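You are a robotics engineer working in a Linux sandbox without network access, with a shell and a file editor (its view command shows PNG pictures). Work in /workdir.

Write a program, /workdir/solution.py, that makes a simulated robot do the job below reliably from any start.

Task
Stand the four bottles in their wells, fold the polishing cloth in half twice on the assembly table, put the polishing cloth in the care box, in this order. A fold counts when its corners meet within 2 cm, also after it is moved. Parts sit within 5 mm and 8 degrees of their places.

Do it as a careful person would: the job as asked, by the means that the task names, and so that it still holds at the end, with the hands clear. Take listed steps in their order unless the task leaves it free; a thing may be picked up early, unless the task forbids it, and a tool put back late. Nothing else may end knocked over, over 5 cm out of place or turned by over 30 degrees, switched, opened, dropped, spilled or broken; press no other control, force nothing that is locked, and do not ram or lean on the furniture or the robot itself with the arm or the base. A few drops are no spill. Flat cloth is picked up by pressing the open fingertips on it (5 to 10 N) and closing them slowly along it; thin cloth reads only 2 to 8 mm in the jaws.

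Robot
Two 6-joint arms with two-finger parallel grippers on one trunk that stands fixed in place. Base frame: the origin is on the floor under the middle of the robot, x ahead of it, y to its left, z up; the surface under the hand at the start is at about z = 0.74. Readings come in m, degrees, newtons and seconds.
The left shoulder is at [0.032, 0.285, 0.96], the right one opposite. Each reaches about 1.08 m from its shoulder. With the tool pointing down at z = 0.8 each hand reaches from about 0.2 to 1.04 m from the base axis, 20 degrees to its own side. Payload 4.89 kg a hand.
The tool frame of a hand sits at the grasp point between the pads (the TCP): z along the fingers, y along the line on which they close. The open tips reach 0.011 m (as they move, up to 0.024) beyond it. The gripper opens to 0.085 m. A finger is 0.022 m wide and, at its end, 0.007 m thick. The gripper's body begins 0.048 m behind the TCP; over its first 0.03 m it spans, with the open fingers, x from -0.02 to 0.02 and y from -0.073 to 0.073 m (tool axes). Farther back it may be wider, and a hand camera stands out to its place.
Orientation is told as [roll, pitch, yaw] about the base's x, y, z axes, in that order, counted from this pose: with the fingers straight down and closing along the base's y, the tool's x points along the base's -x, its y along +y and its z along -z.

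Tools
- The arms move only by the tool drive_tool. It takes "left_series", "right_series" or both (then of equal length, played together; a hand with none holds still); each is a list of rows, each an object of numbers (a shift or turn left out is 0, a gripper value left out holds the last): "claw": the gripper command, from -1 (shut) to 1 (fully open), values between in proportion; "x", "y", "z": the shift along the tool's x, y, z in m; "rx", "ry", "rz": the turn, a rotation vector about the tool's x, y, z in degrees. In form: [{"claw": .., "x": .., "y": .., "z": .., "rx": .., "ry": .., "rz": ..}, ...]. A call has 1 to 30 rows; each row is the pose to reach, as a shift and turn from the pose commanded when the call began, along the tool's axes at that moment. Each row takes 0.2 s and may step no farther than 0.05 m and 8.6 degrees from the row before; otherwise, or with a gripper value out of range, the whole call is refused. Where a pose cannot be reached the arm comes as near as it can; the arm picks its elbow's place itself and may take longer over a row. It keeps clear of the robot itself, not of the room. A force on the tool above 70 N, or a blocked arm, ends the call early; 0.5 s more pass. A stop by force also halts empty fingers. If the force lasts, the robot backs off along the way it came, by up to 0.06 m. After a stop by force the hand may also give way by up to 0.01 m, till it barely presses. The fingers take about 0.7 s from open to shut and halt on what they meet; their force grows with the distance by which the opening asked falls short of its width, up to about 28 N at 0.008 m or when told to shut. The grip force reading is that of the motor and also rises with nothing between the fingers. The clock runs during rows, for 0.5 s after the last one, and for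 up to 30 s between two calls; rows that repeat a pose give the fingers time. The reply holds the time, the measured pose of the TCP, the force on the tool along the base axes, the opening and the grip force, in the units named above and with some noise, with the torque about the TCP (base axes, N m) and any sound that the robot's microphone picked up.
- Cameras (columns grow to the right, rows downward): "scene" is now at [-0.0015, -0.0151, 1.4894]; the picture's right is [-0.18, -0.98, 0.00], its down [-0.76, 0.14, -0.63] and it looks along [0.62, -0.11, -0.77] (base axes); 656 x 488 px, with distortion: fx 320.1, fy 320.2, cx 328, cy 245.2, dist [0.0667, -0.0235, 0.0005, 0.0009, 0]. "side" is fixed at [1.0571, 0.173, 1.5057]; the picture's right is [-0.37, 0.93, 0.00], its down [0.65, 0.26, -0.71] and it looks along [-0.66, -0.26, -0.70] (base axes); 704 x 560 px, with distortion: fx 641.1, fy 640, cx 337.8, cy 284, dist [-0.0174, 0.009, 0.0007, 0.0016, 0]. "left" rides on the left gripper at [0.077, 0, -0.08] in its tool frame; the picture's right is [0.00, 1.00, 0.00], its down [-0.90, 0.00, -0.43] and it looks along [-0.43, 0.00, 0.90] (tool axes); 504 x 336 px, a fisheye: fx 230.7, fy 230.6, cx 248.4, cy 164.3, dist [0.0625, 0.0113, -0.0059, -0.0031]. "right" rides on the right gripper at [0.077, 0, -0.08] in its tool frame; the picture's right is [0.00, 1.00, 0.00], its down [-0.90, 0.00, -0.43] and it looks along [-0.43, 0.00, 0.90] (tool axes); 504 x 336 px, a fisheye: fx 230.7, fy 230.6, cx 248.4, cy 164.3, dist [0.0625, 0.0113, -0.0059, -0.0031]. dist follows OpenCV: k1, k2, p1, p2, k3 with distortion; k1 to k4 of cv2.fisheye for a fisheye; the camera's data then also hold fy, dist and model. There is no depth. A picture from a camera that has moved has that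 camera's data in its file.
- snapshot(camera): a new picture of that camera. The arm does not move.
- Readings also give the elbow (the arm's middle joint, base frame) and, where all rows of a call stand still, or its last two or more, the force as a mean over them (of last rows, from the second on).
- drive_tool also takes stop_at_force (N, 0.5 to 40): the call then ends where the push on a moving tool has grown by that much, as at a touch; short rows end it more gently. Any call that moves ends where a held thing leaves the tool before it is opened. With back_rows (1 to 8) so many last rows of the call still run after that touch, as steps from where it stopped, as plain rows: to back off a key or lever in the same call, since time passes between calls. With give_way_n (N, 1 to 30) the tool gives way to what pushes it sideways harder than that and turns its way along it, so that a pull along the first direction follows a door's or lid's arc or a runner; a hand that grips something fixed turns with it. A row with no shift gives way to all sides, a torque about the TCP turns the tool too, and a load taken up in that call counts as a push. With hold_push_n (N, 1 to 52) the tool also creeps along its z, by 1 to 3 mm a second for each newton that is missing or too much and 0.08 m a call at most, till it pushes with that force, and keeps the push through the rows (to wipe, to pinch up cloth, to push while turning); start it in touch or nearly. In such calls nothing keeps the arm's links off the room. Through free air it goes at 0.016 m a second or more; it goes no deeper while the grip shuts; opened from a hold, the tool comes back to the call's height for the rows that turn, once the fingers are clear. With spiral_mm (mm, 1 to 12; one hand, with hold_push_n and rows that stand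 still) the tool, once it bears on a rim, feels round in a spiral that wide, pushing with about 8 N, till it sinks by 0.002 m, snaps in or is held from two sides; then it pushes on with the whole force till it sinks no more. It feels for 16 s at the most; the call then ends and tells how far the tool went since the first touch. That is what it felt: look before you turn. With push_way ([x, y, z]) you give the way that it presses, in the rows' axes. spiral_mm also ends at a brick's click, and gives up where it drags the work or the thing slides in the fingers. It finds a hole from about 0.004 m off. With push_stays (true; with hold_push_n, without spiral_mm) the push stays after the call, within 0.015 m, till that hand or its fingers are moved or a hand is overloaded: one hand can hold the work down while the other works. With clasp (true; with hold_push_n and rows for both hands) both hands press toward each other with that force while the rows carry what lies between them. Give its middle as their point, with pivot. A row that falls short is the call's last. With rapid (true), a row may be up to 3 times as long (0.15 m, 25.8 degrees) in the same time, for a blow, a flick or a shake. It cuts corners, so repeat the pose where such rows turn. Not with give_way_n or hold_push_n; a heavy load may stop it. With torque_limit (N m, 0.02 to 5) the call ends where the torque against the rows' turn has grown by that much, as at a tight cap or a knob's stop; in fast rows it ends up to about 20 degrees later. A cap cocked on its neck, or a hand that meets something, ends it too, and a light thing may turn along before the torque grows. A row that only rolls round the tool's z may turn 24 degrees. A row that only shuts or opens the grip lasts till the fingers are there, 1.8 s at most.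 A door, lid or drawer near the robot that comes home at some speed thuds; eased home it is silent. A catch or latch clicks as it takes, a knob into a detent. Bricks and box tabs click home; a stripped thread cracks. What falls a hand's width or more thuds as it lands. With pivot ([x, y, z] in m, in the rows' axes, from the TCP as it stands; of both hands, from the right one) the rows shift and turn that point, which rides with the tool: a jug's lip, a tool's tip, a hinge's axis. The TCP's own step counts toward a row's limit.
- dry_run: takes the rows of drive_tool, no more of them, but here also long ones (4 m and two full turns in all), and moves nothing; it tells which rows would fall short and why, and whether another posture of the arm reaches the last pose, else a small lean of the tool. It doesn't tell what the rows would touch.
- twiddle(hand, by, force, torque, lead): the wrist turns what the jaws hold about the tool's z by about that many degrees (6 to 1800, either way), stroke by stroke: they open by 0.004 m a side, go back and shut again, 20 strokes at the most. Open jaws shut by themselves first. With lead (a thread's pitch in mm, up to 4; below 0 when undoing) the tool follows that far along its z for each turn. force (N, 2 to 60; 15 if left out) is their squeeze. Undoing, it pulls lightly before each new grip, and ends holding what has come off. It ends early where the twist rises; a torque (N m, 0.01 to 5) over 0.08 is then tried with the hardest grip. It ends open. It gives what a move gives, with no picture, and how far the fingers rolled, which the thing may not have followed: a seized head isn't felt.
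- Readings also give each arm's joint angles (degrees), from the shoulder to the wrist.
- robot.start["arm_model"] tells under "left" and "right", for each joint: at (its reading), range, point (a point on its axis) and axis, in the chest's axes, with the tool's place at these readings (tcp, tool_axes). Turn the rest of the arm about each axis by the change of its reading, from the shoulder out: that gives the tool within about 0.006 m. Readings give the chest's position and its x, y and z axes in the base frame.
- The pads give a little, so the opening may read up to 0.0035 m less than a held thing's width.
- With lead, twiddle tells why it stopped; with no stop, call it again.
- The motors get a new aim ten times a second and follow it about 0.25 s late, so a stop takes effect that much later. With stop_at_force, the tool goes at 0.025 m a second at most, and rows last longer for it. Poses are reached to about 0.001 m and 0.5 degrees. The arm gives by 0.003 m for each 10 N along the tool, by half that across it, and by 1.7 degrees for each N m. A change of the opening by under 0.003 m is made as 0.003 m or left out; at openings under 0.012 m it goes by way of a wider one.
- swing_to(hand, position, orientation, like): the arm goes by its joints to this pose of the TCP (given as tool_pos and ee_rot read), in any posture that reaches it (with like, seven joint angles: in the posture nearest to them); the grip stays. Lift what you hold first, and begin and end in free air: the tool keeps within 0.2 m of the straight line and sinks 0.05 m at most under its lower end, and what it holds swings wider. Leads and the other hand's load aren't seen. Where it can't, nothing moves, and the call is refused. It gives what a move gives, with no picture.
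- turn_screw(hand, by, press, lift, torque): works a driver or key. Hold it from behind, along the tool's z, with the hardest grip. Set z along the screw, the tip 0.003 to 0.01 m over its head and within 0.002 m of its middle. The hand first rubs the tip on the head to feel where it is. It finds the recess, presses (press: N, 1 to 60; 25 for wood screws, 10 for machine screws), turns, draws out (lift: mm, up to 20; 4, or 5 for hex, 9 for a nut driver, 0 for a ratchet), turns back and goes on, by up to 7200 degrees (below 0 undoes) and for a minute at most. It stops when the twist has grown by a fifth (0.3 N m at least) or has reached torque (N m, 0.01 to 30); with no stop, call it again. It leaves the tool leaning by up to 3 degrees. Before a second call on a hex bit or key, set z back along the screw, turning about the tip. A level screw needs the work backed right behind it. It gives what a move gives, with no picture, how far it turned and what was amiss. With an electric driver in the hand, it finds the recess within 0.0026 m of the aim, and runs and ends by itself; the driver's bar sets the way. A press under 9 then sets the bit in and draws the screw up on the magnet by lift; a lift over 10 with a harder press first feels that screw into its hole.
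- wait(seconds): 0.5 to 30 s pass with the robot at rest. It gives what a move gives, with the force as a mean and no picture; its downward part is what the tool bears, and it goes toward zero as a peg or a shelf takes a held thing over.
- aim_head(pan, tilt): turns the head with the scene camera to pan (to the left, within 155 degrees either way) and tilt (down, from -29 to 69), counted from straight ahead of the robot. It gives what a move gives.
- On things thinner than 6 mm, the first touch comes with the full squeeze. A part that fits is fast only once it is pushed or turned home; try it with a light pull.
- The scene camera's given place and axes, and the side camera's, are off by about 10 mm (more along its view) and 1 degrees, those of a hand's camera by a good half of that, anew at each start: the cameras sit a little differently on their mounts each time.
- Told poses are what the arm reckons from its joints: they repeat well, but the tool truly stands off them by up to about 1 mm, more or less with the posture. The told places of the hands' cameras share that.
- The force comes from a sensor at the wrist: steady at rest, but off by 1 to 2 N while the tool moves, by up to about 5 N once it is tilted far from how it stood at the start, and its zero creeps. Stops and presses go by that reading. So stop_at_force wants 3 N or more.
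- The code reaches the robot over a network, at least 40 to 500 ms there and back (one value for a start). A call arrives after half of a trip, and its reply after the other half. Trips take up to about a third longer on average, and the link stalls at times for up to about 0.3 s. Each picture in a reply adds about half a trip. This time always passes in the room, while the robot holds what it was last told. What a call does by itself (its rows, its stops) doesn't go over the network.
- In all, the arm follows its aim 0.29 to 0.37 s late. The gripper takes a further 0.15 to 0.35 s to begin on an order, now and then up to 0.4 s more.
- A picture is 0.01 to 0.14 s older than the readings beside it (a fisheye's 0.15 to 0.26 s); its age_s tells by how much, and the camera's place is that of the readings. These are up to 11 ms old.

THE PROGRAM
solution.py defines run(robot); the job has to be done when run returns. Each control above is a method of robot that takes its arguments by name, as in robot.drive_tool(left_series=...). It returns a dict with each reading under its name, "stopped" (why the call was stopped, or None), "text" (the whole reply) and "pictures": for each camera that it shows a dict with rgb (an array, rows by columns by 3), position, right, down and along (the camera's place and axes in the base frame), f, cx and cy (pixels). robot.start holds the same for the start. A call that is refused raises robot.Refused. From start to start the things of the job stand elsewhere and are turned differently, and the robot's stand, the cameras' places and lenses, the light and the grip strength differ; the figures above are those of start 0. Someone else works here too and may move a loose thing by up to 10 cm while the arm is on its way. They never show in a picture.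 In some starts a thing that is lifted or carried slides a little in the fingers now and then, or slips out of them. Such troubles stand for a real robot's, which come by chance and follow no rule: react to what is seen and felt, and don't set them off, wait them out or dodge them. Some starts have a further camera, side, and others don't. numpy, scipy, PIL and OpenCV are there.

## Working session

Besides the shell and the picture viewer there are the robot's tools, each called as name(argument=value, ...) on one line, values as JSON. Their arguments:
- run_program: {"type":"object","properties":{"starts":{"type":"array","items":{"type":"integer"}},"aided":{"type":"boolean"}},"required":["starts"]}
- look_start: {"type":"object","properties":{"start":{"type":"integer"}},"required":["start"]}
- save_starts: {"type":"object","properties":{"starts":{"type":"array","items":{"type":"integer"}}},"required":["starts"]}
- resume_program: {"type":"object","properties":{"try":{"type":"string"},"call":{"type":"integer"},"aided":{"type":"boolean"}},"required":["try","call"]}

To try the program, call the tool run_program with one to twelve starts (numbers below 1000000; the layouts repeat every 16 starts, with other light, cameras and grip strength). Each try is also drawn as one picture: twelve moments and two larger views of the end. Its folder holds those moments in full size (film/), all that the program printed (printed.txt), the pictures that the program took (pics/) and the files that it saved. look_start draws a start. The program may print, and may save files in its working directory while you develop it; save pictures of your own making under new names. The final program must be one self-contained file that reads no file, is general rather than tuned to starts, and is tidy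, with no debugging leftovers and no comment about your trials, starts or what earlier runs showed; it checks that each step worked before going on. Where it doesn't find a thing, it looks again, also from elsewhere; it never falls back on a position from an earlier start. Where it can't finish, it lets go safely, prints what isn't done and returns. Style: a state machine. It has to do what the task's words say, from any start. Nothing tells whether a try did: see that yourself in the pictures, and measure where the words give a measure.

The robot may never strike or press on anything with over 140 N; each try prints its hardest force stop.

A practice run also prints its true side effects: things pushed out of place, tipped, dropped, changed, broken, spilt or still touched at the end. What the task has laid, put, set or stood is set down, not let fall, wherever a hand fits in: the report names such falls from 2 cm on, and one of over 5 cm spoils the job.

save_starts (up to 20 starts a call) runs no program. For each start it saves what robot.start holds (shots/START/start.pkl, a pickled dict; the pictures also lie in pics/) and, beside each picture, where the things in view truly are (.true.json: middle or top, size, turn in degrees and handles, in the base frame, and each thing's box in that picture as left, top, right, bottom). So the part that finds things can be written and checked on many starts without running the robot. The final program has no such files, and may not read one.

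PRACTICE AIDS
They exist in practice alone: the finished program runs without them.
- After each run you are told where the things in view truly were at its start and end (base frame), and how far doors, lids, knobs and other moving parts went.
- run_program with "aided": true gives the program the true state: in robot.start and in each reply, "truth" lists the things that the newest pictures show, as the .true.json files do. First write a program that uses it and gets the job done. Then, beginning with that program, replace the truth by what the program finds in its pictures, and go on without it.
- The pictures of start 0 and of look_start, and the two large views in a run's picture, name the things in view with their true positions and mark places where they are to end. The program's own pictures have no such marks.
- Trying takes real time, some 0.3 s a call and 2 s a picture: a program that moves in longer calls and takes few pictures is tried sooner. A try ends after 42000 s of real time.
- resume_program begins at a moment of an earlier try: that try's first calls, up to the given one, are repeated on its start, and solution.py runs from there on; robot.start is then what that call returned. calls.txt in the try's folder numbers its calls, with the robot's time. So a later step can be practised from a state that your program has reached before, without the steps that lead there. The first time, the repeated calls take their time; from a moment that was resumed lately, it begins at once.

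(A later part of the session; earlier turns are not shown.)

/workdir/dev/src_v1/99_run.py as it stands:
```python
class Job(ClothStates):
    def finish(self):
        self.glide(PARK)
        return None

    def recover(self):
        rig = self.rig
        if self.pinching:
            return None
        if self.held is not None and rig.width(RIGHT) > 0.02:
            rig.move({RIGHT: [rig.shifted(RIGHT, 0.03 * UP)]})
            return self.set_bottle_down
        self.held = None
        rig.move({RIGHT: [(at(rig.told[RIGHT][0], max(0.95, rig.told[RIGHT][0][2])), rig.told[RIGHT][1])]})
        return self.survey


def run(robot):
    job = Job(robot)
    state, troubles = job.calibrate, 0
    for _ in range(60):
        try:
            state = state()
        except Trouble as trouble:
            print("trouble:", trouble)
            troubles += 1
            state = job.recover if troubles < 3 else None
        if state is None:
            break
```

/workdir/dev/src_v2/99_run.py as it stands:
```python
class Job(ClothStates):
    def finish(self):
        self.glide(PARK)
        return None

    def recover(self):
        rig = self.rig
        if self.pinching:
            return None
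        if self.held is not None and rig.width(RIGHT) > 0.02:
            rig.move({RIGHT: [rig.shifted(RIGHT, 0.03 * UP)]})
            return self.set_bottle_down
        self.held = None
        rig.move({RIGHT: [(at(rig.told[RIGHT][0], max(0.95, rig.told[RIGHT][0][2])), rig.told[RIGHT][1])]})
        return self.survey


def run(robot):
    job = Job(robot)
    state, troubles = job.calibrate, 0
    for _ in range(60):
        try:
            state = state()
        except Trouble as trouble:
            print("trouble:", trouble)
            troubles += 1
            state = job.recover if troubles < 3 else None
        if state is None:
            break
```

```bash
cd /workdir; ls; wc -l src/*.py; cat dev/build.sh; cat src/80_job.py
```

```text
dev
pics
runs
shots
solution.py
src
start0
view
   163 src/10_geometry.py
   117 src/20_gripper.py
    72 src/30_shot.py
   355 src/40_bottles.py
   188 src/50_box.py
   115 src/55_cloth.py
   202 src/60_motion.py
   220 src/70_plan.py
   157 src/75_clothplan.py
   322 src/80_job.py
   374 src/85_clothjob.py
    83 src/99_run.py
  2368 total
#!/bin/bash
# usage: build.sh [extra files appended]
cd /workdir; for f in src/*.py; do cat $f; echo; echo; done | python3 -c "import sys; sys.stdout.write(sys.stdin.read().rstrip()+'\n')" > solution.py
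for f in "$@"; do cat $f >> solution.py; done
python3 -B -c "import solution"; wc -l solution.py
# ---------------------------------------------------------------- the job

MOST_STEPS, MOST_TROUBLES = 110, 10
PARK = {LEFT: (np.array([0.42, 0.5, 1.05]), rpy()), RIGHT: (np.array([0.45, -0.4, 1.05]), rpy())}
FIRST_LOOKS = [{LEFT: (np.array([x, 0.2, 1.08]), rpy(0, pitch, 0)), RIGHT: (np.array([x, -0.25, 1.08]), rpy(0, pitch, 0))}
               for x, pitch in ((0.6, 20), (0.5, 10), (0.68, 30))]


class Handling:
    """What the states share: the robot, what is known of the room, and ways to look and to get about."""

    def __init__(self, robot):
        self.rig, self.room = Rig(robot), Room()
        self.mishaps = Trouble, robot.Refused, ValueError, IndexError, cv2.error
        self.kind = self.grasp = self.held = self.gripped_at = None
        self.cloth_at = self.outline = self.corners = None
        self.folds, self.times_spread, self.lower, self.pinching = 0, 0, [], []
        self.spread = self.layered = self.stowed = False
        self.overview, self.tries = [], collections.Counter()

    def travel(self, arm, goal, opening=None, pause=0):
        """Take the hand, and a bottle that it holds, over what is in the way to the goal."""
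        rig = self.rig
        load = self.held if arm is RIGHT else None
        width = max(rig.width(arm), opening or 0.0)
        way = route(self.room, arm, rig.told[arm], goal, width, load)
        if way is None:
            middle = at(arm.base + 0.62 * unit((goal[0] - arm.base) * [1, 1, 0]), 1.02)
            middle = middle, arm.rolled(middle, -UP, arm.roll(*goal))
            first = route(self.room, arm, rig.told[arm], middle, width, load, gap=0.004)
            second = route(self.room, arm, middle, goal, width, load, gap=0.004)
            if first is None or second is None:
                raise Trouble(f"no free way for the {arm.name} hand")
            way = first + second
        rig.go({arm: [(*pose, None) for pose in way[:-1]] + [(*goal, opening)]}, pause=pause)

    def glide(self, goals, opening=None):
        """Take empty hands high over the table to their goals, and let them come to rest."""
        rig = self.rig
        rig.go({arm: [(at(position, max(position[2], CRUISE)), frame, width)
                      for (position, frame), width in ((rig.told[arm], None), (goal, opening))] + [goal]
                for arm, goal in goals.items()}, pause=1)

    def aside(self, arm):
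        """A pose in which this hand is well out of the way of the other one at the cloth."""
        position, frame = PARK[arm]
        return position + max(0.0, 0.36 - (position - self.cloth_at) @ SIDES[arm]) * SIDES[arm], frame

    def look(self, arm, spot, height, pitch=22.0):
        """A shot from about this height over the spot, or from as near to there as the arm reaches."""
        frame = rpy(0, pitch, 0)
        self.glide({arm: within_reach(arm, at(spot, height) - frame @ CAMERA_AT, frame)}, OPEN)
        return self.rig.shot(arm)

    def find_bottles(self, shots, kinds):
        """Update these bottles from the shots; one that isn't seen is forgotten."""
        room = self.room
        for kind in kinds:
            room.bottles.pop(kind.name, None)
        for kind in kinds:
            bottle = find_bottle(shots, kind, room)
            if bottle is not None:
                room.bottles[kind.name] = bottle

    def look_over_table(self):
        """Look over the table from several places and find the box, the bottles and the cloth."""
        room = self.room
        side = room.box.point(-0.116, 0.22, 0.0)
        shots = [self.look(RIGHT, side + shift, 1.1) for shift in ([-0.06, 0.04, 0], [0.2, 0.02, 0], [0.1, -0.17, 0])]
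        self.locate_box(shots)
        room.map_cloth(shots)
        self.find_bottles(shots, KINDS)
        for shift in ([-0.15, 0.0, 0], [0.0, 0.3, 0], [0.3, 0.15, 0], [0.0, -0.35, 0]):
            missing = [kind for kind in KINDS if kind.name not in room.bottles]
            if missing:
                shots += [self.look(RIGHT, side + shift + offset, 1.08) for offset in ([0, 0, 0], [0.08, -0.08, 0])]
                self.find_bottles(shots[-3:], missing)
        room.map_table(shots + self.overview[1:])
        room.map_cloth(shots)

    def locate_box(self, shots):
        """Fit the box by its empty wells or, if they are not where they were, search for it anew."""
        room = self.room
        empty = [kind for kind in KINDS if not self.placed(kind)]
        bottles = [room.bottles[kind.name] for kind in KINDS if kind not in empty]
        box, share = refine_box(shots, room.box, empty, bottles) if empty else (room.box, 0.0)
        if share < 0.6:
            box = find_box(shots, bottles)
            if box is None:
                raise Trouble("the care box is not seen")
            if empty:
                box = refine_box(shots, box, empty, bottles)[0]
            elif np.linalg.norm(box.origin - room.box.origin) < 0.012:
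                box = room.box
        if not any(room.bottles):
            room.board = box
        room.box = box

    def placed(self, kind):
        return kind.name in self.room.bottles and self.room.box.holds(self.room.bottles[kind.name])

    def bottles_stand(self, shot):
        """Whether each bottle stands in its well, by the shot or, where that leaves a doubt, by a wider look."""
        room = self.room
        if not all(rate_bottle([Evidence(shot, kind, room.others(kind))], Bottle(kind, room.box.well(kind), UP)).match > 0.3
                   for kind in KINDS):
            self.look_over_table()
        return all(map(self.placed, KINDS))

    def check_hold(self):
        """See that the bottle is in the fingers and, if it has slid there, how it now sits."""
        rig, held = self.rig, self.held
        if abs(self.gripped_at - 2 * held.kind.radius + 0.001) > 0.0045 or rig.width(RIGHT) < self.gripped_at - 0.0012:
            self.held = slid(held, MOST_SLIDE)
            raise Trouble(f"the {held.kind.name} bottle is not held by its body")
        found = find_held(rig.shot(RIGHT, in_tool_frame(rig.picture(RIGHT))), held)
        if found.match > 0.6 and (np.linalg.norm(found.foot - held.foot) > 0.008 or angle(found.axis, held.axis) > 5):
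            self.held = found

    def let_go(self, opening, retreat):
        """Open the right hand, and leave the bottle where it now is."""
        rig = self.rig
        self.room.bottles[self.kind.name] = from_tool(self.held, rig.pose(RIGHT))
        rig.grip({RIGHT: opening})
        self.held = None
        rig.go({RIGHT: [rig.shifted(RIGHT, shift) for shift in retreat]}, pause=1)


class BottleStates(Handling):

    def calibrate(self):
        """Learn each hand camera's mount error and colour cast, and find the care box."""
        rig, room = self.rig, self.room
        for looks in FIRST_LOOKS:
            rig.go({arm: [(at(rig.told[arm][0], max(1.05, rig.told[arm][0][2])), rig.told[arm][1], OPEN), (*pose, OPEN)]
                    for arm, pose in looks.items()}, pause=2)
            pictures = {arm: rig.picture(arm) for arm in looks}
            for arm, picture in pictures.items():
                if rig.fix.get(arm) is None:
                    rig.fix[arm], rig.tint[arm] = calibrate_mount(picture), wood_tint(picture)
            if all(fix is not None for fix in rig.fix.values()):
                self.overview = [rig.shot(arm, pictures[arm]) for arm in (RIGHT, LEFT)]
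                room.box = room.board = find_box(self.overview)
                if room.box is not None:
                    room.map_table(self.overview)
                    rig.go({LEFT: [PARK[LEFT]]})
                    return self.survey
        raise Trouble("the care box or the robot's own fingers are not seen")

    def survey(self):
        """Find out where everything is."""
        self.look_over_table()
        return self.choose_bottle

    def choose_bottle(self):
        """Pick the bottle that is easiest to take next, standing ones first; after a miss, pick another way."""
        room = self.room
        left = [kind for kind in KINDS if not self.placed(kind)]
        if not left:
            return self.check_result if self.stowed else self.find_cloth
        choices = []
        for kind in left:
            if kind.name in room.bottles:
                ways, misses = grasps(room, room.bottles[kind.name]), max(0, self.tries[kind] - 1)
                for grasp in ways[2 * misses % max(len(ways), 1):][:6]:
                    direct = grasp.slant == 0 or grasp.slant < 90 and upright_place(room, grasp.held, grasp.pose)
                    merit = grasp.merit + 0.02 * (grasp.slant == 0) + 0.03 * bool(direct) + 0.05 * kind.height
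                    choices.append((merit - 0.02 * misses, kind, grasp))
                    if direct:
                        break
        if not choices:
            return self.make_room
        _, self.kind, self.grasp = max(choices, key=lambda choice: choice[0])
        return self.take_bottle

    def make_room(self):
        """Where the fingers fit beside no bottle, slide a lying one away from what hems it in."""
        rig, room = self.rig, self.room
        slide = best_slide(room, [kind for kind in KINDS if kind.name in room.bottles and not self.placed(kind)])
        if slide is None:
            raise Trouble("no bottle that is left is seen within reach")
        self.kind, (position, frame), shift = slide
        bottle = room.bottles[self.kind.name]
        self.travel(RIGHT, (position + 0.06 * UP, frame), 1.5 * self.kind.radius, pause=3)
        seen = self.see_bottle(bottle)
        if seen is not None:
            position = position + (seen.middle - bottle.middle) * [1, 1, 0]
            rig.go({RIGHT: [(position + 0.012 * UP, frame)]})
            idle = rig.force(RIGHT)[2]
            if rig.move({RIGHT: [(position - 0.006 * UP, frame)]}, step=0.004, stop_at_force=3):
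                rig.press({RIGHT: idle + 7.0})
                rig.go({RIGHT: [rig.shifted(RIGHT, shift)]}, step=0.008, pause=1)
            rig.move({RIGHT: [rig.shifted(RIGHT, 0.06 * UP)]}, step=0.02)
        return self.survey

    def see_bottle(self, bottle):
        """The bottle as the right hand sees it from close by; None if it or another one has moved."""
        shot = self.rig.shot(RIGHT)
        evidence = [Evidence(shot, bottle.kind, self.room.others(bottle.kind))]
        seen = rate_bottle(evidence, bottle) if 8 < bottle.tilt < 82 else settle_bottle(evidence, bottle)
        moved = seen.match < 0.5 or np.linalg.norm(seen.middle - bottle.middle) > 0.012 or self.others_moved(shot)
        return None if moved else seen

    def take_bottle(self):
        """Look at the bottle from right over it, then grip and lift it."""
        rig, room, kind, grasp = self.rig, self.room, self.kind, self.grasp
        self.tries[kind] += 1
        bottle = room.bottles[kind.name]
        top = bottle.place(np.vstack([kind.body, kind.cap]))[:, 2].max()
        hover = at(grasp.pose[0], top + 0.05), grasp.pose[1]
        self.travel(RIGHT, hover, grasp.width, pause=3)
        seen = self.see_bottle(bottle)
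        if seen is None:
            return self.survey
        room.bottles[kind.name] = seen
        frame = turn_onto(bottle.axis, seen.axis) @ grasp.pose[1]
        position = pose_for(grasp.held, frame, seen.foot)[0]
        rig.go({RIGHT: [(at(position, top + 0.035), frame)]})
        if rig.move({RIGHT: [(position, frame)]}, step=0.02, stop_at_force=5):
            raise Trouble(f"the hand met something at the {kind.name} bottle")
        rig.grip({RIGHT: 0.0})
        self.held, self.gripped_at, grasp.pose = grasp.held, rig.width(RIGHT), (position, frame)
        rig.go({RIGHT: [rig.shifted(RIGHT, 0.035 * UP)]}, step=0.02, pause=1)
        self.check_hold()
        return self.insert_bottle if grasp.slant == 0 else self.set_bottle_down

    def others_moved(self, shot):
        """Whether a loose bottle that should show clearly in the shot is no longer there."""
        for other in self.room.others(self.kind):
            if not self.placed(other.kind) and np.linalg.norm(other.middle - shot.lens.place) < 0.3:
                evidence = Evidence(shot, other.kind, self.room.others(other.kind))
                shows = sample(evidence.known, shot.lens.project(other.place(other.kind.body))).mean()
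                if shows > 0.8 and fit_bottle([evidence], other, np.eye(3)[:2], []).match < 0.2:
                    return True
        return False

    def set_bottle_down(self):
        """Stand the held bottle on a free spot or, failing that, lay it where it can be taken better."""
        rig, room = self.rig, self.room
        goal = upright_place(room, self.held, rig.told[RIGHT]) if self.grasp.slant < 90 else None
        upright = goal is not None
        goal = goal or lying_place(room, self.held, rig.told[RIGHT])
        if goal is None:
            raise Trouble(f"no free place for the {self.kind.name} bottle")
        aim = from_tool(self.held, goal)
        self.travel(RIGHT, (goal[0] + (MOST_SLIDE + 0.01) * UP, goal[1]), pause=1)
        self.check_hold()
        frame = turn_onto(goal[1] @ self.held.axis, aim.axis) @ goal[1]
        position = pose_for(self.held, frame, aim.foot)[0]
        rig.go({RIGHT: [(position + (MOST_SLIDE + 0.005) * UP, frame)]}, step=0.02)
        rig.move({RIGHT: [(position - 0.006 * UP, frame)]}, step=0.004, stop_at_force=3)
        back = -0.05 * frame[:, 2]
        self.let_go(OPEN if upright else self.grasp.width, [back, back + 0.05 * UP])
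        self.room.bottles[self.kind.name] = aim
        self.tries[self.kind] -= upright
        return self.choose_bottle

    def insert_bottle(self):
        """Carry the held bottle over its well, look at both, and lower it in."""
        rig, room, kind = self.rig, self.room, self.kind
        frame = well_frame(room, self.held, rig.told[RIGHT])
        if frame is None:
            raise Trouble(f"no room for the hand at the {kind.name} well")
        peek = room.box.well(kind, BLOCK_TOP + 0.075) - 0.03 * frame[:, 0]
        while clearance(room, RIGHT, pose_for(self.held, frame, peek), rig.width(RIGHT), kind, self.held) < 0.012:
            peek = peek + 0.01 * UP
        self.travel(RIGHT, pose_for(self.held, frame, peek), pause=2)
        self.check_hold()
        shot = rig.shot(RIGHT)
        in_view = room.others(kind) + [from_tool(self.held, rig.pose(RIGHT))]
        empty = [k for k in KINDS if not self.placed(k)]
        box, share = refine_box([shot], room.box, empty, in_view)
        if share < 0.55:
            box = find_box([shot], in_view)
            if box is not None:
                box, share = refine_box([shot], box, empty, in_view)
            if share < 0.55:
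                raise Trouble(f"the {kind.name} well is not seen")
        shift = box.well(kind) - room.box.well(kind)
        for other in room.others(kind):
            if self.placed(other.kind):
                room.bottles[other.kind.name] = Bottle(other.kind, box.well(other.kind), UP)
        room.box = box
        if np.linalg.norm(shift) > 0.008:
            return self.insert_bottle
        well = refine_box([shot], box, [kind], in_view, spans=(1.5,))[0].well(kind)
        frame = turn_onto(frame @ self.held.axis, UP) @ frame
        rig.go({RIGHT: [pose_for(self.held, frame, at(well, z)) for z in (peek[2], BLOCK_TOP + MOST_SLIDE + 0.005)]}, pause=2)
        rig.trim(RIGHT)
        self.lower_into_well()
        top = BOX_FLOOR + kind.height
        self.let_go(2 * kind.radius + 0.009, [(max(top, BOX_FLOOR + 0.124) + 0.045 - rig.told[RIGHT][0][2]) * UP])
        return self.check_well

    def lower_into_well(self):
        """Go down till the bottle stands on the box's floor; where it meets the rim, feel on which side."""
        rig = self.rig
        idle = rig.force(RIGHT), rig.moment(RIGHT)
        for attempt in range(6):
            foot = from_tool(self.held, rig.pose(RIGHT)).foot
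            rig.move({RIGHT: [rig.shifted(RIGHT, (BOX_FLOOR - 0.006 - foot[2]) * UP)]}, step=0.005, stop_at_force=5)
            foot = from_tool(self.held, rig.pose(RIGHT)).foot
            if foot[2] < BOX_FLOOR + 0.005:
                return
            rig.move({RIGHT: [rig.shifted(RIGHT, -0.0025 * UP)]}, pause=2)
            force, moment = rig.force(RIGHT) - idle[0], rig.moment(RIGHT) - idle[1]
            lever = foot - rig.pose(RIGHT)[0]
            if force[2] > 2 and foot[2] < BLOCK_TOP - 0.012 and np.hypot(*force[:2]) < 0.3 * force[2]:
                return
            if foot[2] > BLOCK_TOP - 0.012 and force[2] > 2:
                away = unit(np.cross(moment - np.cross(lever, force), UP))
                rig.go({RIGHT: [rig.shifted(RIGHT, 0.006 * UP), rig.shifted(RIGHT, 0.006 * UP + 0.002 * away)]})
            else:
                rig.move({RIGHT: [rig.shifted(RIGHT, np.clip(force * [1, 1, 0] * 0.0002, -0.0015, 0.0015))]})
        raise Trouble(f"the {self.kind.name} bottle does not go into its well")

    def check_well(self):
        """See from above that the bottle stands in its well."""
        room, kind = self.room, self.kind
        evidence = [Evidence(self.rig.shot(RIGHT), kind, room.others(kind))]
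        room.bottles[kind.name] = rate_bottle(evidence, Bottle(kind, room.box.well(kind), UP))
        return self.choose_bottle if room.bottles[kind.name].match > 0.35 else self.survey
```

```bash
cd /workdir; cat src/85_clothjob.py src/99_run.py
```

```text
class ClothStates(BottleStates):

    def find_cloth(self):
        """Look over the whole table for the cloth."""
        rig, room = self.rig, self.room
        for looks in FIRST_LOOKS:
            self.glide(looks, OPEN)
            shots = [rig.shot(arm) for arm in looks]
            room.map_table(shots)
            room.map_cloth(shots)
            if room.cloth_middle() is not None:
                self.cloth_at = room.cloth_middle()
                return self.inspect_cloth
        raise Trouble("the cloth is not seen")

    def look_at_cloth(self):
        """Both hands look down on the cloth, each from its own side."""
        rig, room = self.rig, self.room
        for _ in range(3):
            self.glide({arm: within_reach(arm, at(self.cloth_at + 0.1 * side, 0.99), down_frame(side))
                        for arm, side in SIDES.items()}, OPEN)
            outline = Outline([rig.shot(arm) for arm in SIDES], TABLE + 0.004, self.cloth_at, 0.36, room.others(None))
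            aimed, self.cloth_at = self.cloth_at, outline.middle
            if np.linalg.norm(outline.middle - aimed) < 0.04:
                break
        return outline

    def inspect_cloth(self):
        """Judge from the cloth's outline what is to be done with it next."""
        room = self.room
        self.outline = self.look_at_cloth()
        self.corners = self.outline.oblong(AHEAD)
        folds = folds_of(self.corners)
        on_table = (room.support(self.outline.ring) == TABLE).mean() > 0.97
        gap = room.board.off_board(self.outline.ring).min()
        if self.spread and on_table and gap > FINGER_ROOM:
            ridged = folds != 0 or self.outline.area < 0.93 * CLOTH ** 2
            if ridged and self.tries["smooth"] < 2 and self.outline.area > 0.8 * CLOTH ** 2 and smoothing(self.outline):
                return self.smooth_cloth
            if folds == 0:
                return self.first_fold
        if folds and folds == self.folds and self.fold_is_true(folds):
            if on_table and gap > 0.7 * FINGER_ROOM:
                return self.second_fold if folds == 1 else self.check_box
            return self.slide_cloth
        return self.start_over(layered=folds != 0 and bool(folds or self.folds))

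    def start_over(self, layered):
        """The state that opens the cloth out again. Where corners lie on each other, one hand must part them first."""
        self.folds, self.lower, self.layered = 0, [], layered
        self.tries["spread"] += 1
        stuck = self.tries["spread"] > (4 if self.outline.area > 0.7 * CLOTH ** 2 else 2)
        return self.drag_cloth if layered or stuck else self.spread_cloth

    def fold_is_true(self, folds):
        """Whether, by the outline, the corners just laid over meet those that were seen beneath them."""
        lower, self.lower, errors = self.lower, [], [0.0]
        for corner, toward in lower:
            offsets = self.corners - corner
            near = np.argmin(np.linalg.norm(offsets, axis=1))
            spine = max((offsets[near - 1], offsets[(near + 1) % 4]), key=lambda offset: offset @ toward)
            errors.append(np.linalg.norm(offsets[near]))
            errors.append(2 * (spine @ toward - SHAPES[folds][folds - 1]) if folds else 0.0)
        return max(errors) < 0.03

    def touch(self, poses, newtons):
        """Press the fingertips down on the cloth at these poses."""
        rig = self.rig
        idle = {arm: rig.force(arm)[2] for arm in poses}
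        rig.go({arm: [(position + 0.016 * UP, frame)] for arm, (position, frame) in poses.items()})
        rig.move({arm: [pose] for arm, pose in poses.items()}, step=0.008)
        rig.press({arm: idle[arm] + newtons for arm in poses})

    def pinch(self, poses, newtons):
        """Press the open fingertips down at these poses and close them. Gives what each hand then holds."""
        rig = self.rig
        self.touch(poses, newtons)
        self.pinching, self.spread = list(poses), False
        rig.grip({arm: 0.0 for arm in poses}, lift=0.0012)
        return {arm: rig.width(arm) for arm in poses}

    def carry(self, ways, **options):
        """Move hands that hold the cloth, and check that they still do."""
        self.rig.go(ways, **options)
        if min(self.rig.width(arm) for arm in ways) < 0.0012:
            raise Trouble("the cloth has left the fingers")

    def release(self, opening, rise=0.0):
        rig, arms = self.rig, self.pinching
        rig.grip({arm: opening for arm in arms}, lift=rise)
        self.pinching = []
        rig.go({arm: [rig.shifted(arm, 0.09 * UP)] for arm in arms})

    def pinch_tips(self, tips, outward):
        """Look at each tip from close by, then pinch it. False if the cloth no longer lies as it did."""
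        rig, room = self.rig, self.room
        poses = {arm: tip_pose(room, arm, tip, outward[arm]) for arm, tip in tips.items()}
        self.glide({arm: (position + 0.075 * UP, frame) for arm, (position, frame) in poses.items()}, TIP_OPENING)
        for arm, tip in tips.items():
            floor = poses[arm][0][2] - tip_reach(TIP_OPENING)
            near = [t for t in Outline([rig.shot(arm)], floor + 0.007, tip.point, 0.15, room.others(None)).tips()
                    if np.linalg.norm(t.point - tip.point) < 0.025 and angle(t.out, tip.out) < 40]
            poses[arm] = tip_pose(room, arm, near[0], outward[arm]) if near else None
            if poses[arm] is None:
                return False
        if min(self.pinch(poses, 4.0).values()) < 0.0012:
            raise Trouble("a tip of the cloth was missed")
        return True

    def pinch_top_layer(self, arm, tip):
        """Pinch up the top layer alone, a little way in from a tip, with a light touch."""
        rig, width = self.rig, 0.03
        frame = tip_pose(self.room, arm, tip, tip.out)[1]
        self.glide({arm: (at(tip.point - 0.035 * tip.out, TABLE + 0.06 + tip_reach(width)), frame)}, width)
        idle = rig.force(arm)[2]
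        rig.move({arm: [rig.shifted(arm, -0.063 * UP)]}, step=0.004, stop_at_force=3)
        for _ in range(4):
            excess = rig.force(arm)[2] - idle - 2.0
            if abs(excess) < 0.5:
                break
            rig.move({arm: [rig.shifted(arm, np.clip(excess / 1000, -0.003, 0.003) * UP)]}, pause=1)
        self.pinching = [arm]
        rig.grip({arm: 0.0}, lift=tip_reach(0.0) - tip_reach(width))

    def spread_cloth(self):
        """Take two neighbouring corners, let the cloth hang from them, and draw it out flat on the table."""
        rig = self.rig
        tips = choose_tips(self.room, self.outline)
        if tips is None:
            return self.drag_cloth
        if not self.pinch_tips(tips, SIDES):
            return self.inspect_cloth
        place = folding_place(self.room)
        shrink = min(0.98, SLACK_SPAN / np.linalg.norm(rig.told[LEFT][0] - rig.told[RIGHT][0]))
        start, rise = (rig.told[LEFT][0] + rig.told[RIGHT][0]) / 2, 0.1 * UP
        hang, swing = at(place - 0.24 * AHEAD, 1.09), wrap(90 - bearing(rig.told[LEFT][0] - rig.told[RIGHT][0]))
        ways = {}
        for arm, side in SIDES.items():
            position, frame = rig.told[arm]
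            twist = wrap(bearing(side) - bearing(frame[:, 0]))
            offset = shrink * (position - start)
            ways[arm] = [(start + rise + (hang - start - rise) * [s, s, math.sqrt(s)] + turn(UP, s * swing) @ offset,
                          turn(UP, s * twist) @ frame) for s in (0.0, 0.25, 0.5, 0.75, 1.0)]
        self.carry(ways)
        rig.move({arm: [(hang + (CLOTH / 2 - 0.005) * side, down_frame(side))] for arm, side in SIDES.items()},
                 step=0.005, stop_at_force=3)
        span = min(SLACK_SPAN, np.linalg.norm(rig.told[LEFT][0] - rig.told[RIGHT][0]))
        self.carry({arm: [(at(place + x * AHEAD + span / 2 * side, z), down_frame(side)) for x, z in LAYING]
                    for arm, side in SIDES.items()})
        self.release(0.04, rise=0.004)
        self.cloth_at, self.spread, self.tries["smooth"] = place, True, 0
        self.times_spread += 1
        return self.inspect_cloth

    def smooth_cloth(self):
        """Draw the ridges out of the open cloth, with a fingertip on each far corner."""
        rig, strokes = self.rig, smoothing(self.outline)
        self.tries["smooth"] += 1
        self.glide({arm: (position + 0.04 * UP, frame) for arm, ((position, frame), _) in strokes.items()}, 0.0)
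        self.touch({arm: pose for arm, (pose, _) in strokes.items()}, 4.0)
        rig.go({arm: [rig.shifted(arm, shift)] for arm, (_, shift) in strokes.items()}, step=0.004, pause=1)
        rig.go({arm: [rig.shifted(arm, rise * UP) for rise in (0.004, 0.008, 0.06)] for arm in strokes})
        return self.inspect_cloth

    def drag_cloth(self):
        """Lift the cloth by one tip, so that it falls open, and draw it out over the folding place."""
        rig, room, middle = self.rig, self.room, self.outline.middle
        options = []
        loose = self.layered * (LEFTWARD - AHEAD)
        for tip in sorted(self.outline.tips(),
                          key=lambda tip: -tip.sharpness - 4 * np.linalg.norm(tip.point - middle) - tip.out @ loose):
            for arm in SIDES:
                pose = tip_pose(room, arm, tip, tip.out)
                way = pose and drawing_way(room, arm, arm.roll(*pose))
                if way:
                    options.append((arm, tip, way))
                    break
        if not options:
            raise Trouble("no tip of the cloth is within reach")
        arm, tip, way = options[self.tries["drag"] // 2 % len(options)]
        self.tries["drag"] += 1
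        self.glide({other: self.aside(other) for other in SIDES if other is not arm})
        if self.layered:
            self.pinch_top_layer(arm, tip)
        elif not self.pinch_tips({arm: tip}, {arm: tip.out}):
            return self.inspect_cloth
        position, roll = rig.told[arm][0], arm.roll(*rig.told[arm])
        self.carry({arm: [within_reach(arm, *hanging_pose(arm, at(position, z), roll)) for z in (0.85, 1.0, way[0][0][2])]
                    + way[:1]}, pause=4)
        self.carry({arm: way[1:]})
        self.release(0.04, rise=0.004)
        self.cloth_at, self.tries["spread"] = (way[0][0] + way[-1][0]) * [0.5, 0.5, 0], 0
        return self.inspect_cloth

    def slide_cloth(self):
        """Draw the folded cloth, with a fingertip on its leading edge, back to where it is best taken."""
        rig, middle, ring = self.rig, self.outline.middle, self.outline.ring
        shift = folding_place(self.room) - CLOTH / 4 * (AHEAD - (self.folds - 1) * LEFTWARD) - middle
        edge = ring[np.argmax((ring - middle) @ shift / np.linalg.norm(ring - middle, axis=1))]
        spot, frame = at(edge - 0.035 * unit(shift), TABLE + tip_reach(0.0)), down_frame(LEFTWARD)
        self.tries["slide"] += 1
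        if self.tries["slide"] > 3 or not LEFT.reaches(spot + 0.07 * UP, frame, spare=0.002):
            return self.start_over(layered=True)
        self.glide({RIGHT: self.aside(RIGHT), LEFT: (spot + 0.05 * UP, frame)}, 0.0)
        idle = rig.force(LEFT)[2]
        rig.move({LEFT: [(spot, frame)]}, step=0.004, stop_at_force=3)
        rig.press({LEFT: idle + 4.0})
        rig.go({LEFT: [rig.shifted(LEFT, shift)]}, step=0.008, pause=1)
        rig.go({LEFT: [rig.shifted(LEFT, 0.06 * UP)]})
        self.cloth_at = middle + shift
        return self.inspect_cloth

    def find_corner(self, arm, near, a, b, reach):
        """The outline that this hand sees, and in it the corner of the edges that face a and b, or None."""
        outline = Outline([self.rig.shot(arm)], TABLE + 0.004 + 0.003 * self.folds, near, 0.15)
        corner, blunt = outline.corner(near, unit(a + b), reach)
        if blunt > 0.022:
            return outline, None
        return outline, outline.square(corner, a, b) if self.folds else corner

    def pinch_edge(self, ends, out):
        """Pinch the edge that faces out, each arm near the corner given to it, with its camera toward that corner.

        False if the cloth no longer lies as it did."""
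        rig, pinch = self.rig, PINCHES[self.folds]
        self.glide({arm: (position + 0.045 * UP, frame) for arm, (corner, side) in ends.items()
                    for position, frame in [edge_pose(corner - pinch.inset * side, out, side, pinch)]}, pinch.width)
        poses = {}
        self.tries["edge"] += 1
        for arm, (corner, side) in ends.items():
            outline, seen = self.find_corner(arm, corner, out, side, 0.018)
            if seen is None and self.tries["edge"] < 3:
                return False
            spot = (corner if seen is None else seen) - pinch.inset * side
            point = outline.edge(spot, out)
            poses[arm] = edge_pose(spot if point is None else point, out, side, pinch)
        self.tries["edge"] = 0
        if min(self.pinch(poses, 7.0).values()) < pinch.thickness:
            raise Trouble("the fingers have not all the layers of the cloth's edge")
        return True

    def lay_down(self, pins, out, lean):
        """Keep each outer fingertip on its pin's place while the other finger opens and lets the flap unfold."""
        rig, pinch = self.rig, PINCHES[self.folds]
        for _ in range(3):
            steps = {}
            for arm, (point, side) in pins.items():
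                widths = [rig.width(arm), *np.linspace(max(0.013, rig.width(arm) + 0.004), pinch.opening, 7)]
                steps[arm] = [(*finger_pose(point, out, side, lean, width), asked)
                              for width, asked in zip(widths + widths[-1:], widths[1:] + 2 * widths[-1:])]
            if not rig.play(steps):
                break
        self.pinching = []

    def fold(self, hands, toward, aims):
        """Lay the edge that faces toward over the one opposite.

        Each hand has the corner that it carries, the corner that this is to meet, and the side that they are on."""
        rig, pinch = self.rig, PINCHES[self.folds]
        if not all(arm.reaches(*edge_pose(upper - pinch.inset * side, toward, side, pinch), spare=0.002)
                   for arm, (upper, _, side) in hands.items()):
            return self.slide_cloth if self.folds else self.start_over(layered=False)
        if not self.pinch_edge({arm: (upper, side) for arm, (upper, _, side) in hands.items()}, toward):
            return self.inspect_cloth
        starts = {arm: rig.told[arm][0] for arm in hands}
        lowers = {arm: lower for arm, (_, lower, _) in hands.items()}
        lost = np.clip(4 * (rig.width(LEFT) - DOUBLED), 0.0, 0.012) * self.folds

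        def pin(arm):
            aim = lowers[arm] + at(aims[arm], 0.0)
            flap = pinch.flap - lost + np.clip(1.8 * (FREE_LENGTH - (starts[arm] - lowers[arm]) @ toward), 0.0, 0.02)
            return at(aim + flap * toward - pinch.inset * hands[arm][2], TABLE + pinch.pin)

        def pose(arm, point, lean):
            return finger_pose(point, -toward, hands[arm][2], lean, rig.width(arm))

        def arc(marks, level):
            return {arm: [pose(arm, at(starts[arm] + share * (pin(arm) - starts[arm]), level + z), lean)
                          for share, z, lean in marks] for arm in hands}

        self.carry(arc(RISING, TABLE), pause=1)
        for arm, (_, lower, side) in hands.items():
            seen = self.find_corner(arm, lower, -toward, side, 0.045)[1]
            lowers[arm] = lower if seen is None else seen
        self.carry(arc(SINKING, TABLE + pinch.pin), step=SINK_STEP)
        self.lay_down({arm: (pin(arm), hands[arm][2]) for arm in hands}, -toward, SINKING[-1][2])
        rig.go({arm: [pose(arm, pin(arm) - x * toward + z * UP, lean) for x, z, lean in LEAVING] for arm in hands}, step=0.02)
        self.folds, self.tries["spread"] = self.folds + 1, 0
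        self.lower = [(lower, toward) for lower in lowers.values()]
        self.cloth_at = self.cloth_at - CLOTH / 4 * toward
        return self.inspect_cloth

    def first_fold(self):
        """Both hands bring the far edge onto the near one.

        The upper layer is set a little to the left, as it will be the inner one of the second fold."""
        near_right, far_right, far_left, near_left = self.corners
        left = unit(far_left + near_left - far_right - near_right)
        return self.fold({LEFT: (far_left, near_left, left), RIGHT: (far_right, near_right, -left)}, np.cross(left, UP),
                         FULLER_AIMS if self.times_spread > 1 else FIRST_AIMS)

    def second_fold(self):
        """The left hand brings the right edge onto the left one, so that the new crease faces the box."""
        near_right, _, _, near_left = self.corners
        right = unit(near_right - near_left)
        self.glide({RIGHT: self.aside(RIGHT)})
        return self.fold({LEFT: (near_right, near_left, np.cross(right, UP))}, right, SECOND_AIMS)

    def check_box(self):
        """Before the cloth is taken up, see that the box and the bottles are where they were."""
        self.glide({LEFT: self.aside(LEFT)})
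        return self.stow_cloth if self.bottles_stand(self.look_into_box()) else self.choose_bottle

    def look_into_box(self):
        return self.look(RIGHT, self.room.box.point(-0.12, 0, 0), 1.08)

    def stow_cloth(self):
        """Pinch the middle of the last crease and draw the cloth, low and flat, over the rim onto the floor of the box."""
        rig, box, pinch = self.rig, self.room.box, PINCHES[2]
        near_right, far_right, _, _ = self.corners
        ahead = unit(far_right - near_right)
        right = np.cross(ahead, UP)
        if not RIGHT.reaches(*edge_pose(near_right + pinch.inset * ahead, right, -ahead, pinch), spare=0.002):
            return self.slide_cloth
        if not self.pinch_edge({RIGHT: (near_right, -ahead)}, right):
            return self.inspect_cloth
        start, width, (ahead_in_box, left) = rig.told[RIGHT][0], rig.width(RIGHT), box.axes.T[:2]
        middle = box.floor + 0.005 * ahead_in_box
        self.carry({RIGHT: [finger_pose(at(start + x * right, TABLE + z), -right, -ahead, lean, width)
                            for x, z, lean in PEELING]
                    + [finger_pose(middle + y * left + z * UP, left, -ahead_in_box, lean, width)
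                       for y, z, lean in STOWING]}, step=0.03)
        pin = middle + (pinch.flap - CLOTH / 4) * left + pinch.pin * UP
        self.carry({RIGHT: [finger_pose(pin, left, -ahead_in_box, PIN_LEAN, width)]}, step=SINK_STEP)
        self.lay_down({RIGHT: (pin, -ahead_in_box)}, left, PIN_LEAN)
        rig.go({RIGHT: [rig.shifted(RIGHT, 0.09 * UP)]})
        self.cloth_at = box.floor * [1, 1, 0]
        return self.square_cloth

    def lies_in_box(self, shot):
        """Whether the shot shows the cloth within the box, at the size that two folds give it."""
        room = self.room
        self.outline = Outline([shot], BOX_FLOOR + 0.012, self.cloth_at, 0.3, room.others(None))
        size = np.array(cv2.minAreaRect(self.outline.ring[:, :2].astype(np.float32))[1])
        return (room.box.outside(self.outline.ring).max() < 0.012 and np.abs(size - CLOTH / 2).max() < 0.028
                and self.outline.area > 0.85 * size.prod())

    def square_cloth(self):
        """Slide the cloth's loose corners gently against the box's wall, to even them."""
        rig, box = self.rig, self.room.box
        if not self.lies_in_box(self.look_into_box()):
            return self.inspect_cloth
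        ring = box.local(self.outline.ring)
        left = ring[ring[:, 0] < ring[:, 0].min() + 0.05, 1].max()
        near = ring[ring[:, 1] > left - 0.05, 0].min()
        frames = [turn(box.axes[:, 1], lean) @ down_frame(-box.axes[:, 0]) for lean in (0, -10, -20)]

        def pose(x, y, z):
            poses = [(box.point(x, y, BOX_FLOOR + z) - tip_reach(0.0) * frame[:, 2], frame) for frame in frames]
            return next((pose for pose in poses if RIGHT.reaches(*pose)), poses[-1])

        start, end = (near + 0.04, left - 0.035), (near + 0.04, BOX_HALF_WIDTH - 0.026)
        self.glide({RIGHT: pose(*start, 0.05)}, 0.0)
        rig.go({RIGHT: [pose(*start, 0.015), pose(*end, 0.015)]}, step=0.008, pause=1)
        rig.go({RIGHT: [pose(*end, 0.05)]})
        return self.check_result

    def check_result(self):
        """See that the cloth lies folded within the box, and the bottles still stand in their wells."""
        shot = self.look_into_box()
        self.stowed = self.lies_in_box(shot)
        if not self.bottles_stand(shot):
            return self.choose_bottle
        return self.finish if self.stowed else self.inspect_cloth
class Job(ClothStates):
    """The whole state machine. Each state does one step and gives the next state."""

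    def recover(self):
        """Free the hands after a step went wrong, and look at things again."""
        self.free_hands()
        if self.room.box is None:
            return self.calibrate
        return self.find_cloth if all(map(self.placed, KINDS)) and not self.stowed else self.survey

    def free_hands(self):
        """Set down what is held, and take both hands up."""
        rig = self.rig
        rig.rest()
        if self.held is not None and rig.width(RIGHT) > 0.015:
            self.put_bottle_back()
        self.held = None
        if self.pinching:
            self.put_cloth_down()
        for arm in SIDES:
            position, frame = rig.told[arm]
            if position[2] < CRUISE:
                high = at(position, CRUISE + 0.06)
                upright = arm.rolled(high, -UP, np.clip(arm.roll(position, frame), -160, 160))
                rig.move({arm: [(position + 0.06 * UP, frame), within_reach(arm, high, upright)]})

    def put_bottle_back(self):
        """Return the held bottle to where it was taken or, if there is no way there, set it down where it is."""
        rig, (position, frame) = self.rig, self.grasp.pose
        try:
            if np.linalg.norm((rig.told[RIGHT][0] - position)[:2]) > 0.01 or angle_between_frames(rig.told[RIGHT][1], frame) > 5:
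                rig.go({RIGHT: [rig.shifted(RIGHT, 0.04 * UP)]})
                self.travel(RIGHT, (position + (MOST_SLIDE + 0.025) * UP, frame))
        except Trouble:
            position, frame = at(rig.told[RIGHT][0], TABLE + 0.025), rig.told[RIGHT][1]
        if rig.width(RIGHT) > 0.015:
            rig.move({RIGHT: [(position - 0.004 * UP, frame)]}, step=0.005, stop_at_force=4)
            rig.grip({RIGHT: self.grasp.width})

    def put_cloth_down(self):
        """Lower the hands that still hold the cloth onto what lies beneath them, and open them."""
        rig, room = self.rig, self.room
        ways = {}
        for arm in self.pinching:
            position, frame = rig.told[arm]
            if rig.width(arm) > 0.0012 and position[2] > TABLE + 0.05:
                if room.box.outside(position) < 0.08 or not room.at(ndimage.minimum_filter(room.table, 33), position):
                    position = at(folding_place(room) + 0.09 * SIDES[arm], max(position[2], CRUISE))
                    rig.move({arm: [(at(rig.told[arm][0], position[2]), frame), (position, frame)]})
                ways[arm] = [(at(position, TABLE + 0.05), frame)]
        if ways:
            rig.move(ways, step=0.02)
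        rig.grip({arm: 0.04 for arm in self.pinching}, lift=0.004)
        self.pinching = []

    def finish(self):
        """Leave the hands empty and clear of the table, and tell what is not done."""
        rig = self.rig
        for _ in range(3):
            try:
                self.free_hands()
                rig.go({arm: [within_reach(arm, at(rig.told[arm][0], 1.05), rig.told[arm][1]), pose]
                        for arm, pose in PARK.items()})
                break
            except self.mishaps as trouble:
                print(f"finish: {trouble}")
        undone = [f"the {kind.name} bottle is not in its well" for kind in KINDS if not self.placed(kind)]
        if not self.stowed:
            undone += ["the cloth is not folded twice"] * (self.folds < 2) + ["the cloth is not in the care box"]
        print("Not done: " + "; ".join(undone) if undone else "Done.")


def run(robot):
    job = Job(robot)
    state, steps, troubles = job.calibrate, 0, 0
    while state != job.finish and steps < MOST_STEPS and troubles < MOST_TROUBLES:
        steps += 1
        try:
            state = state()
        except job.mishaps as trouble:
            print(f"{state.__name__}: {trouble}")
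            state, troubles = job.recover, troubles + 1
    job.finish()
```

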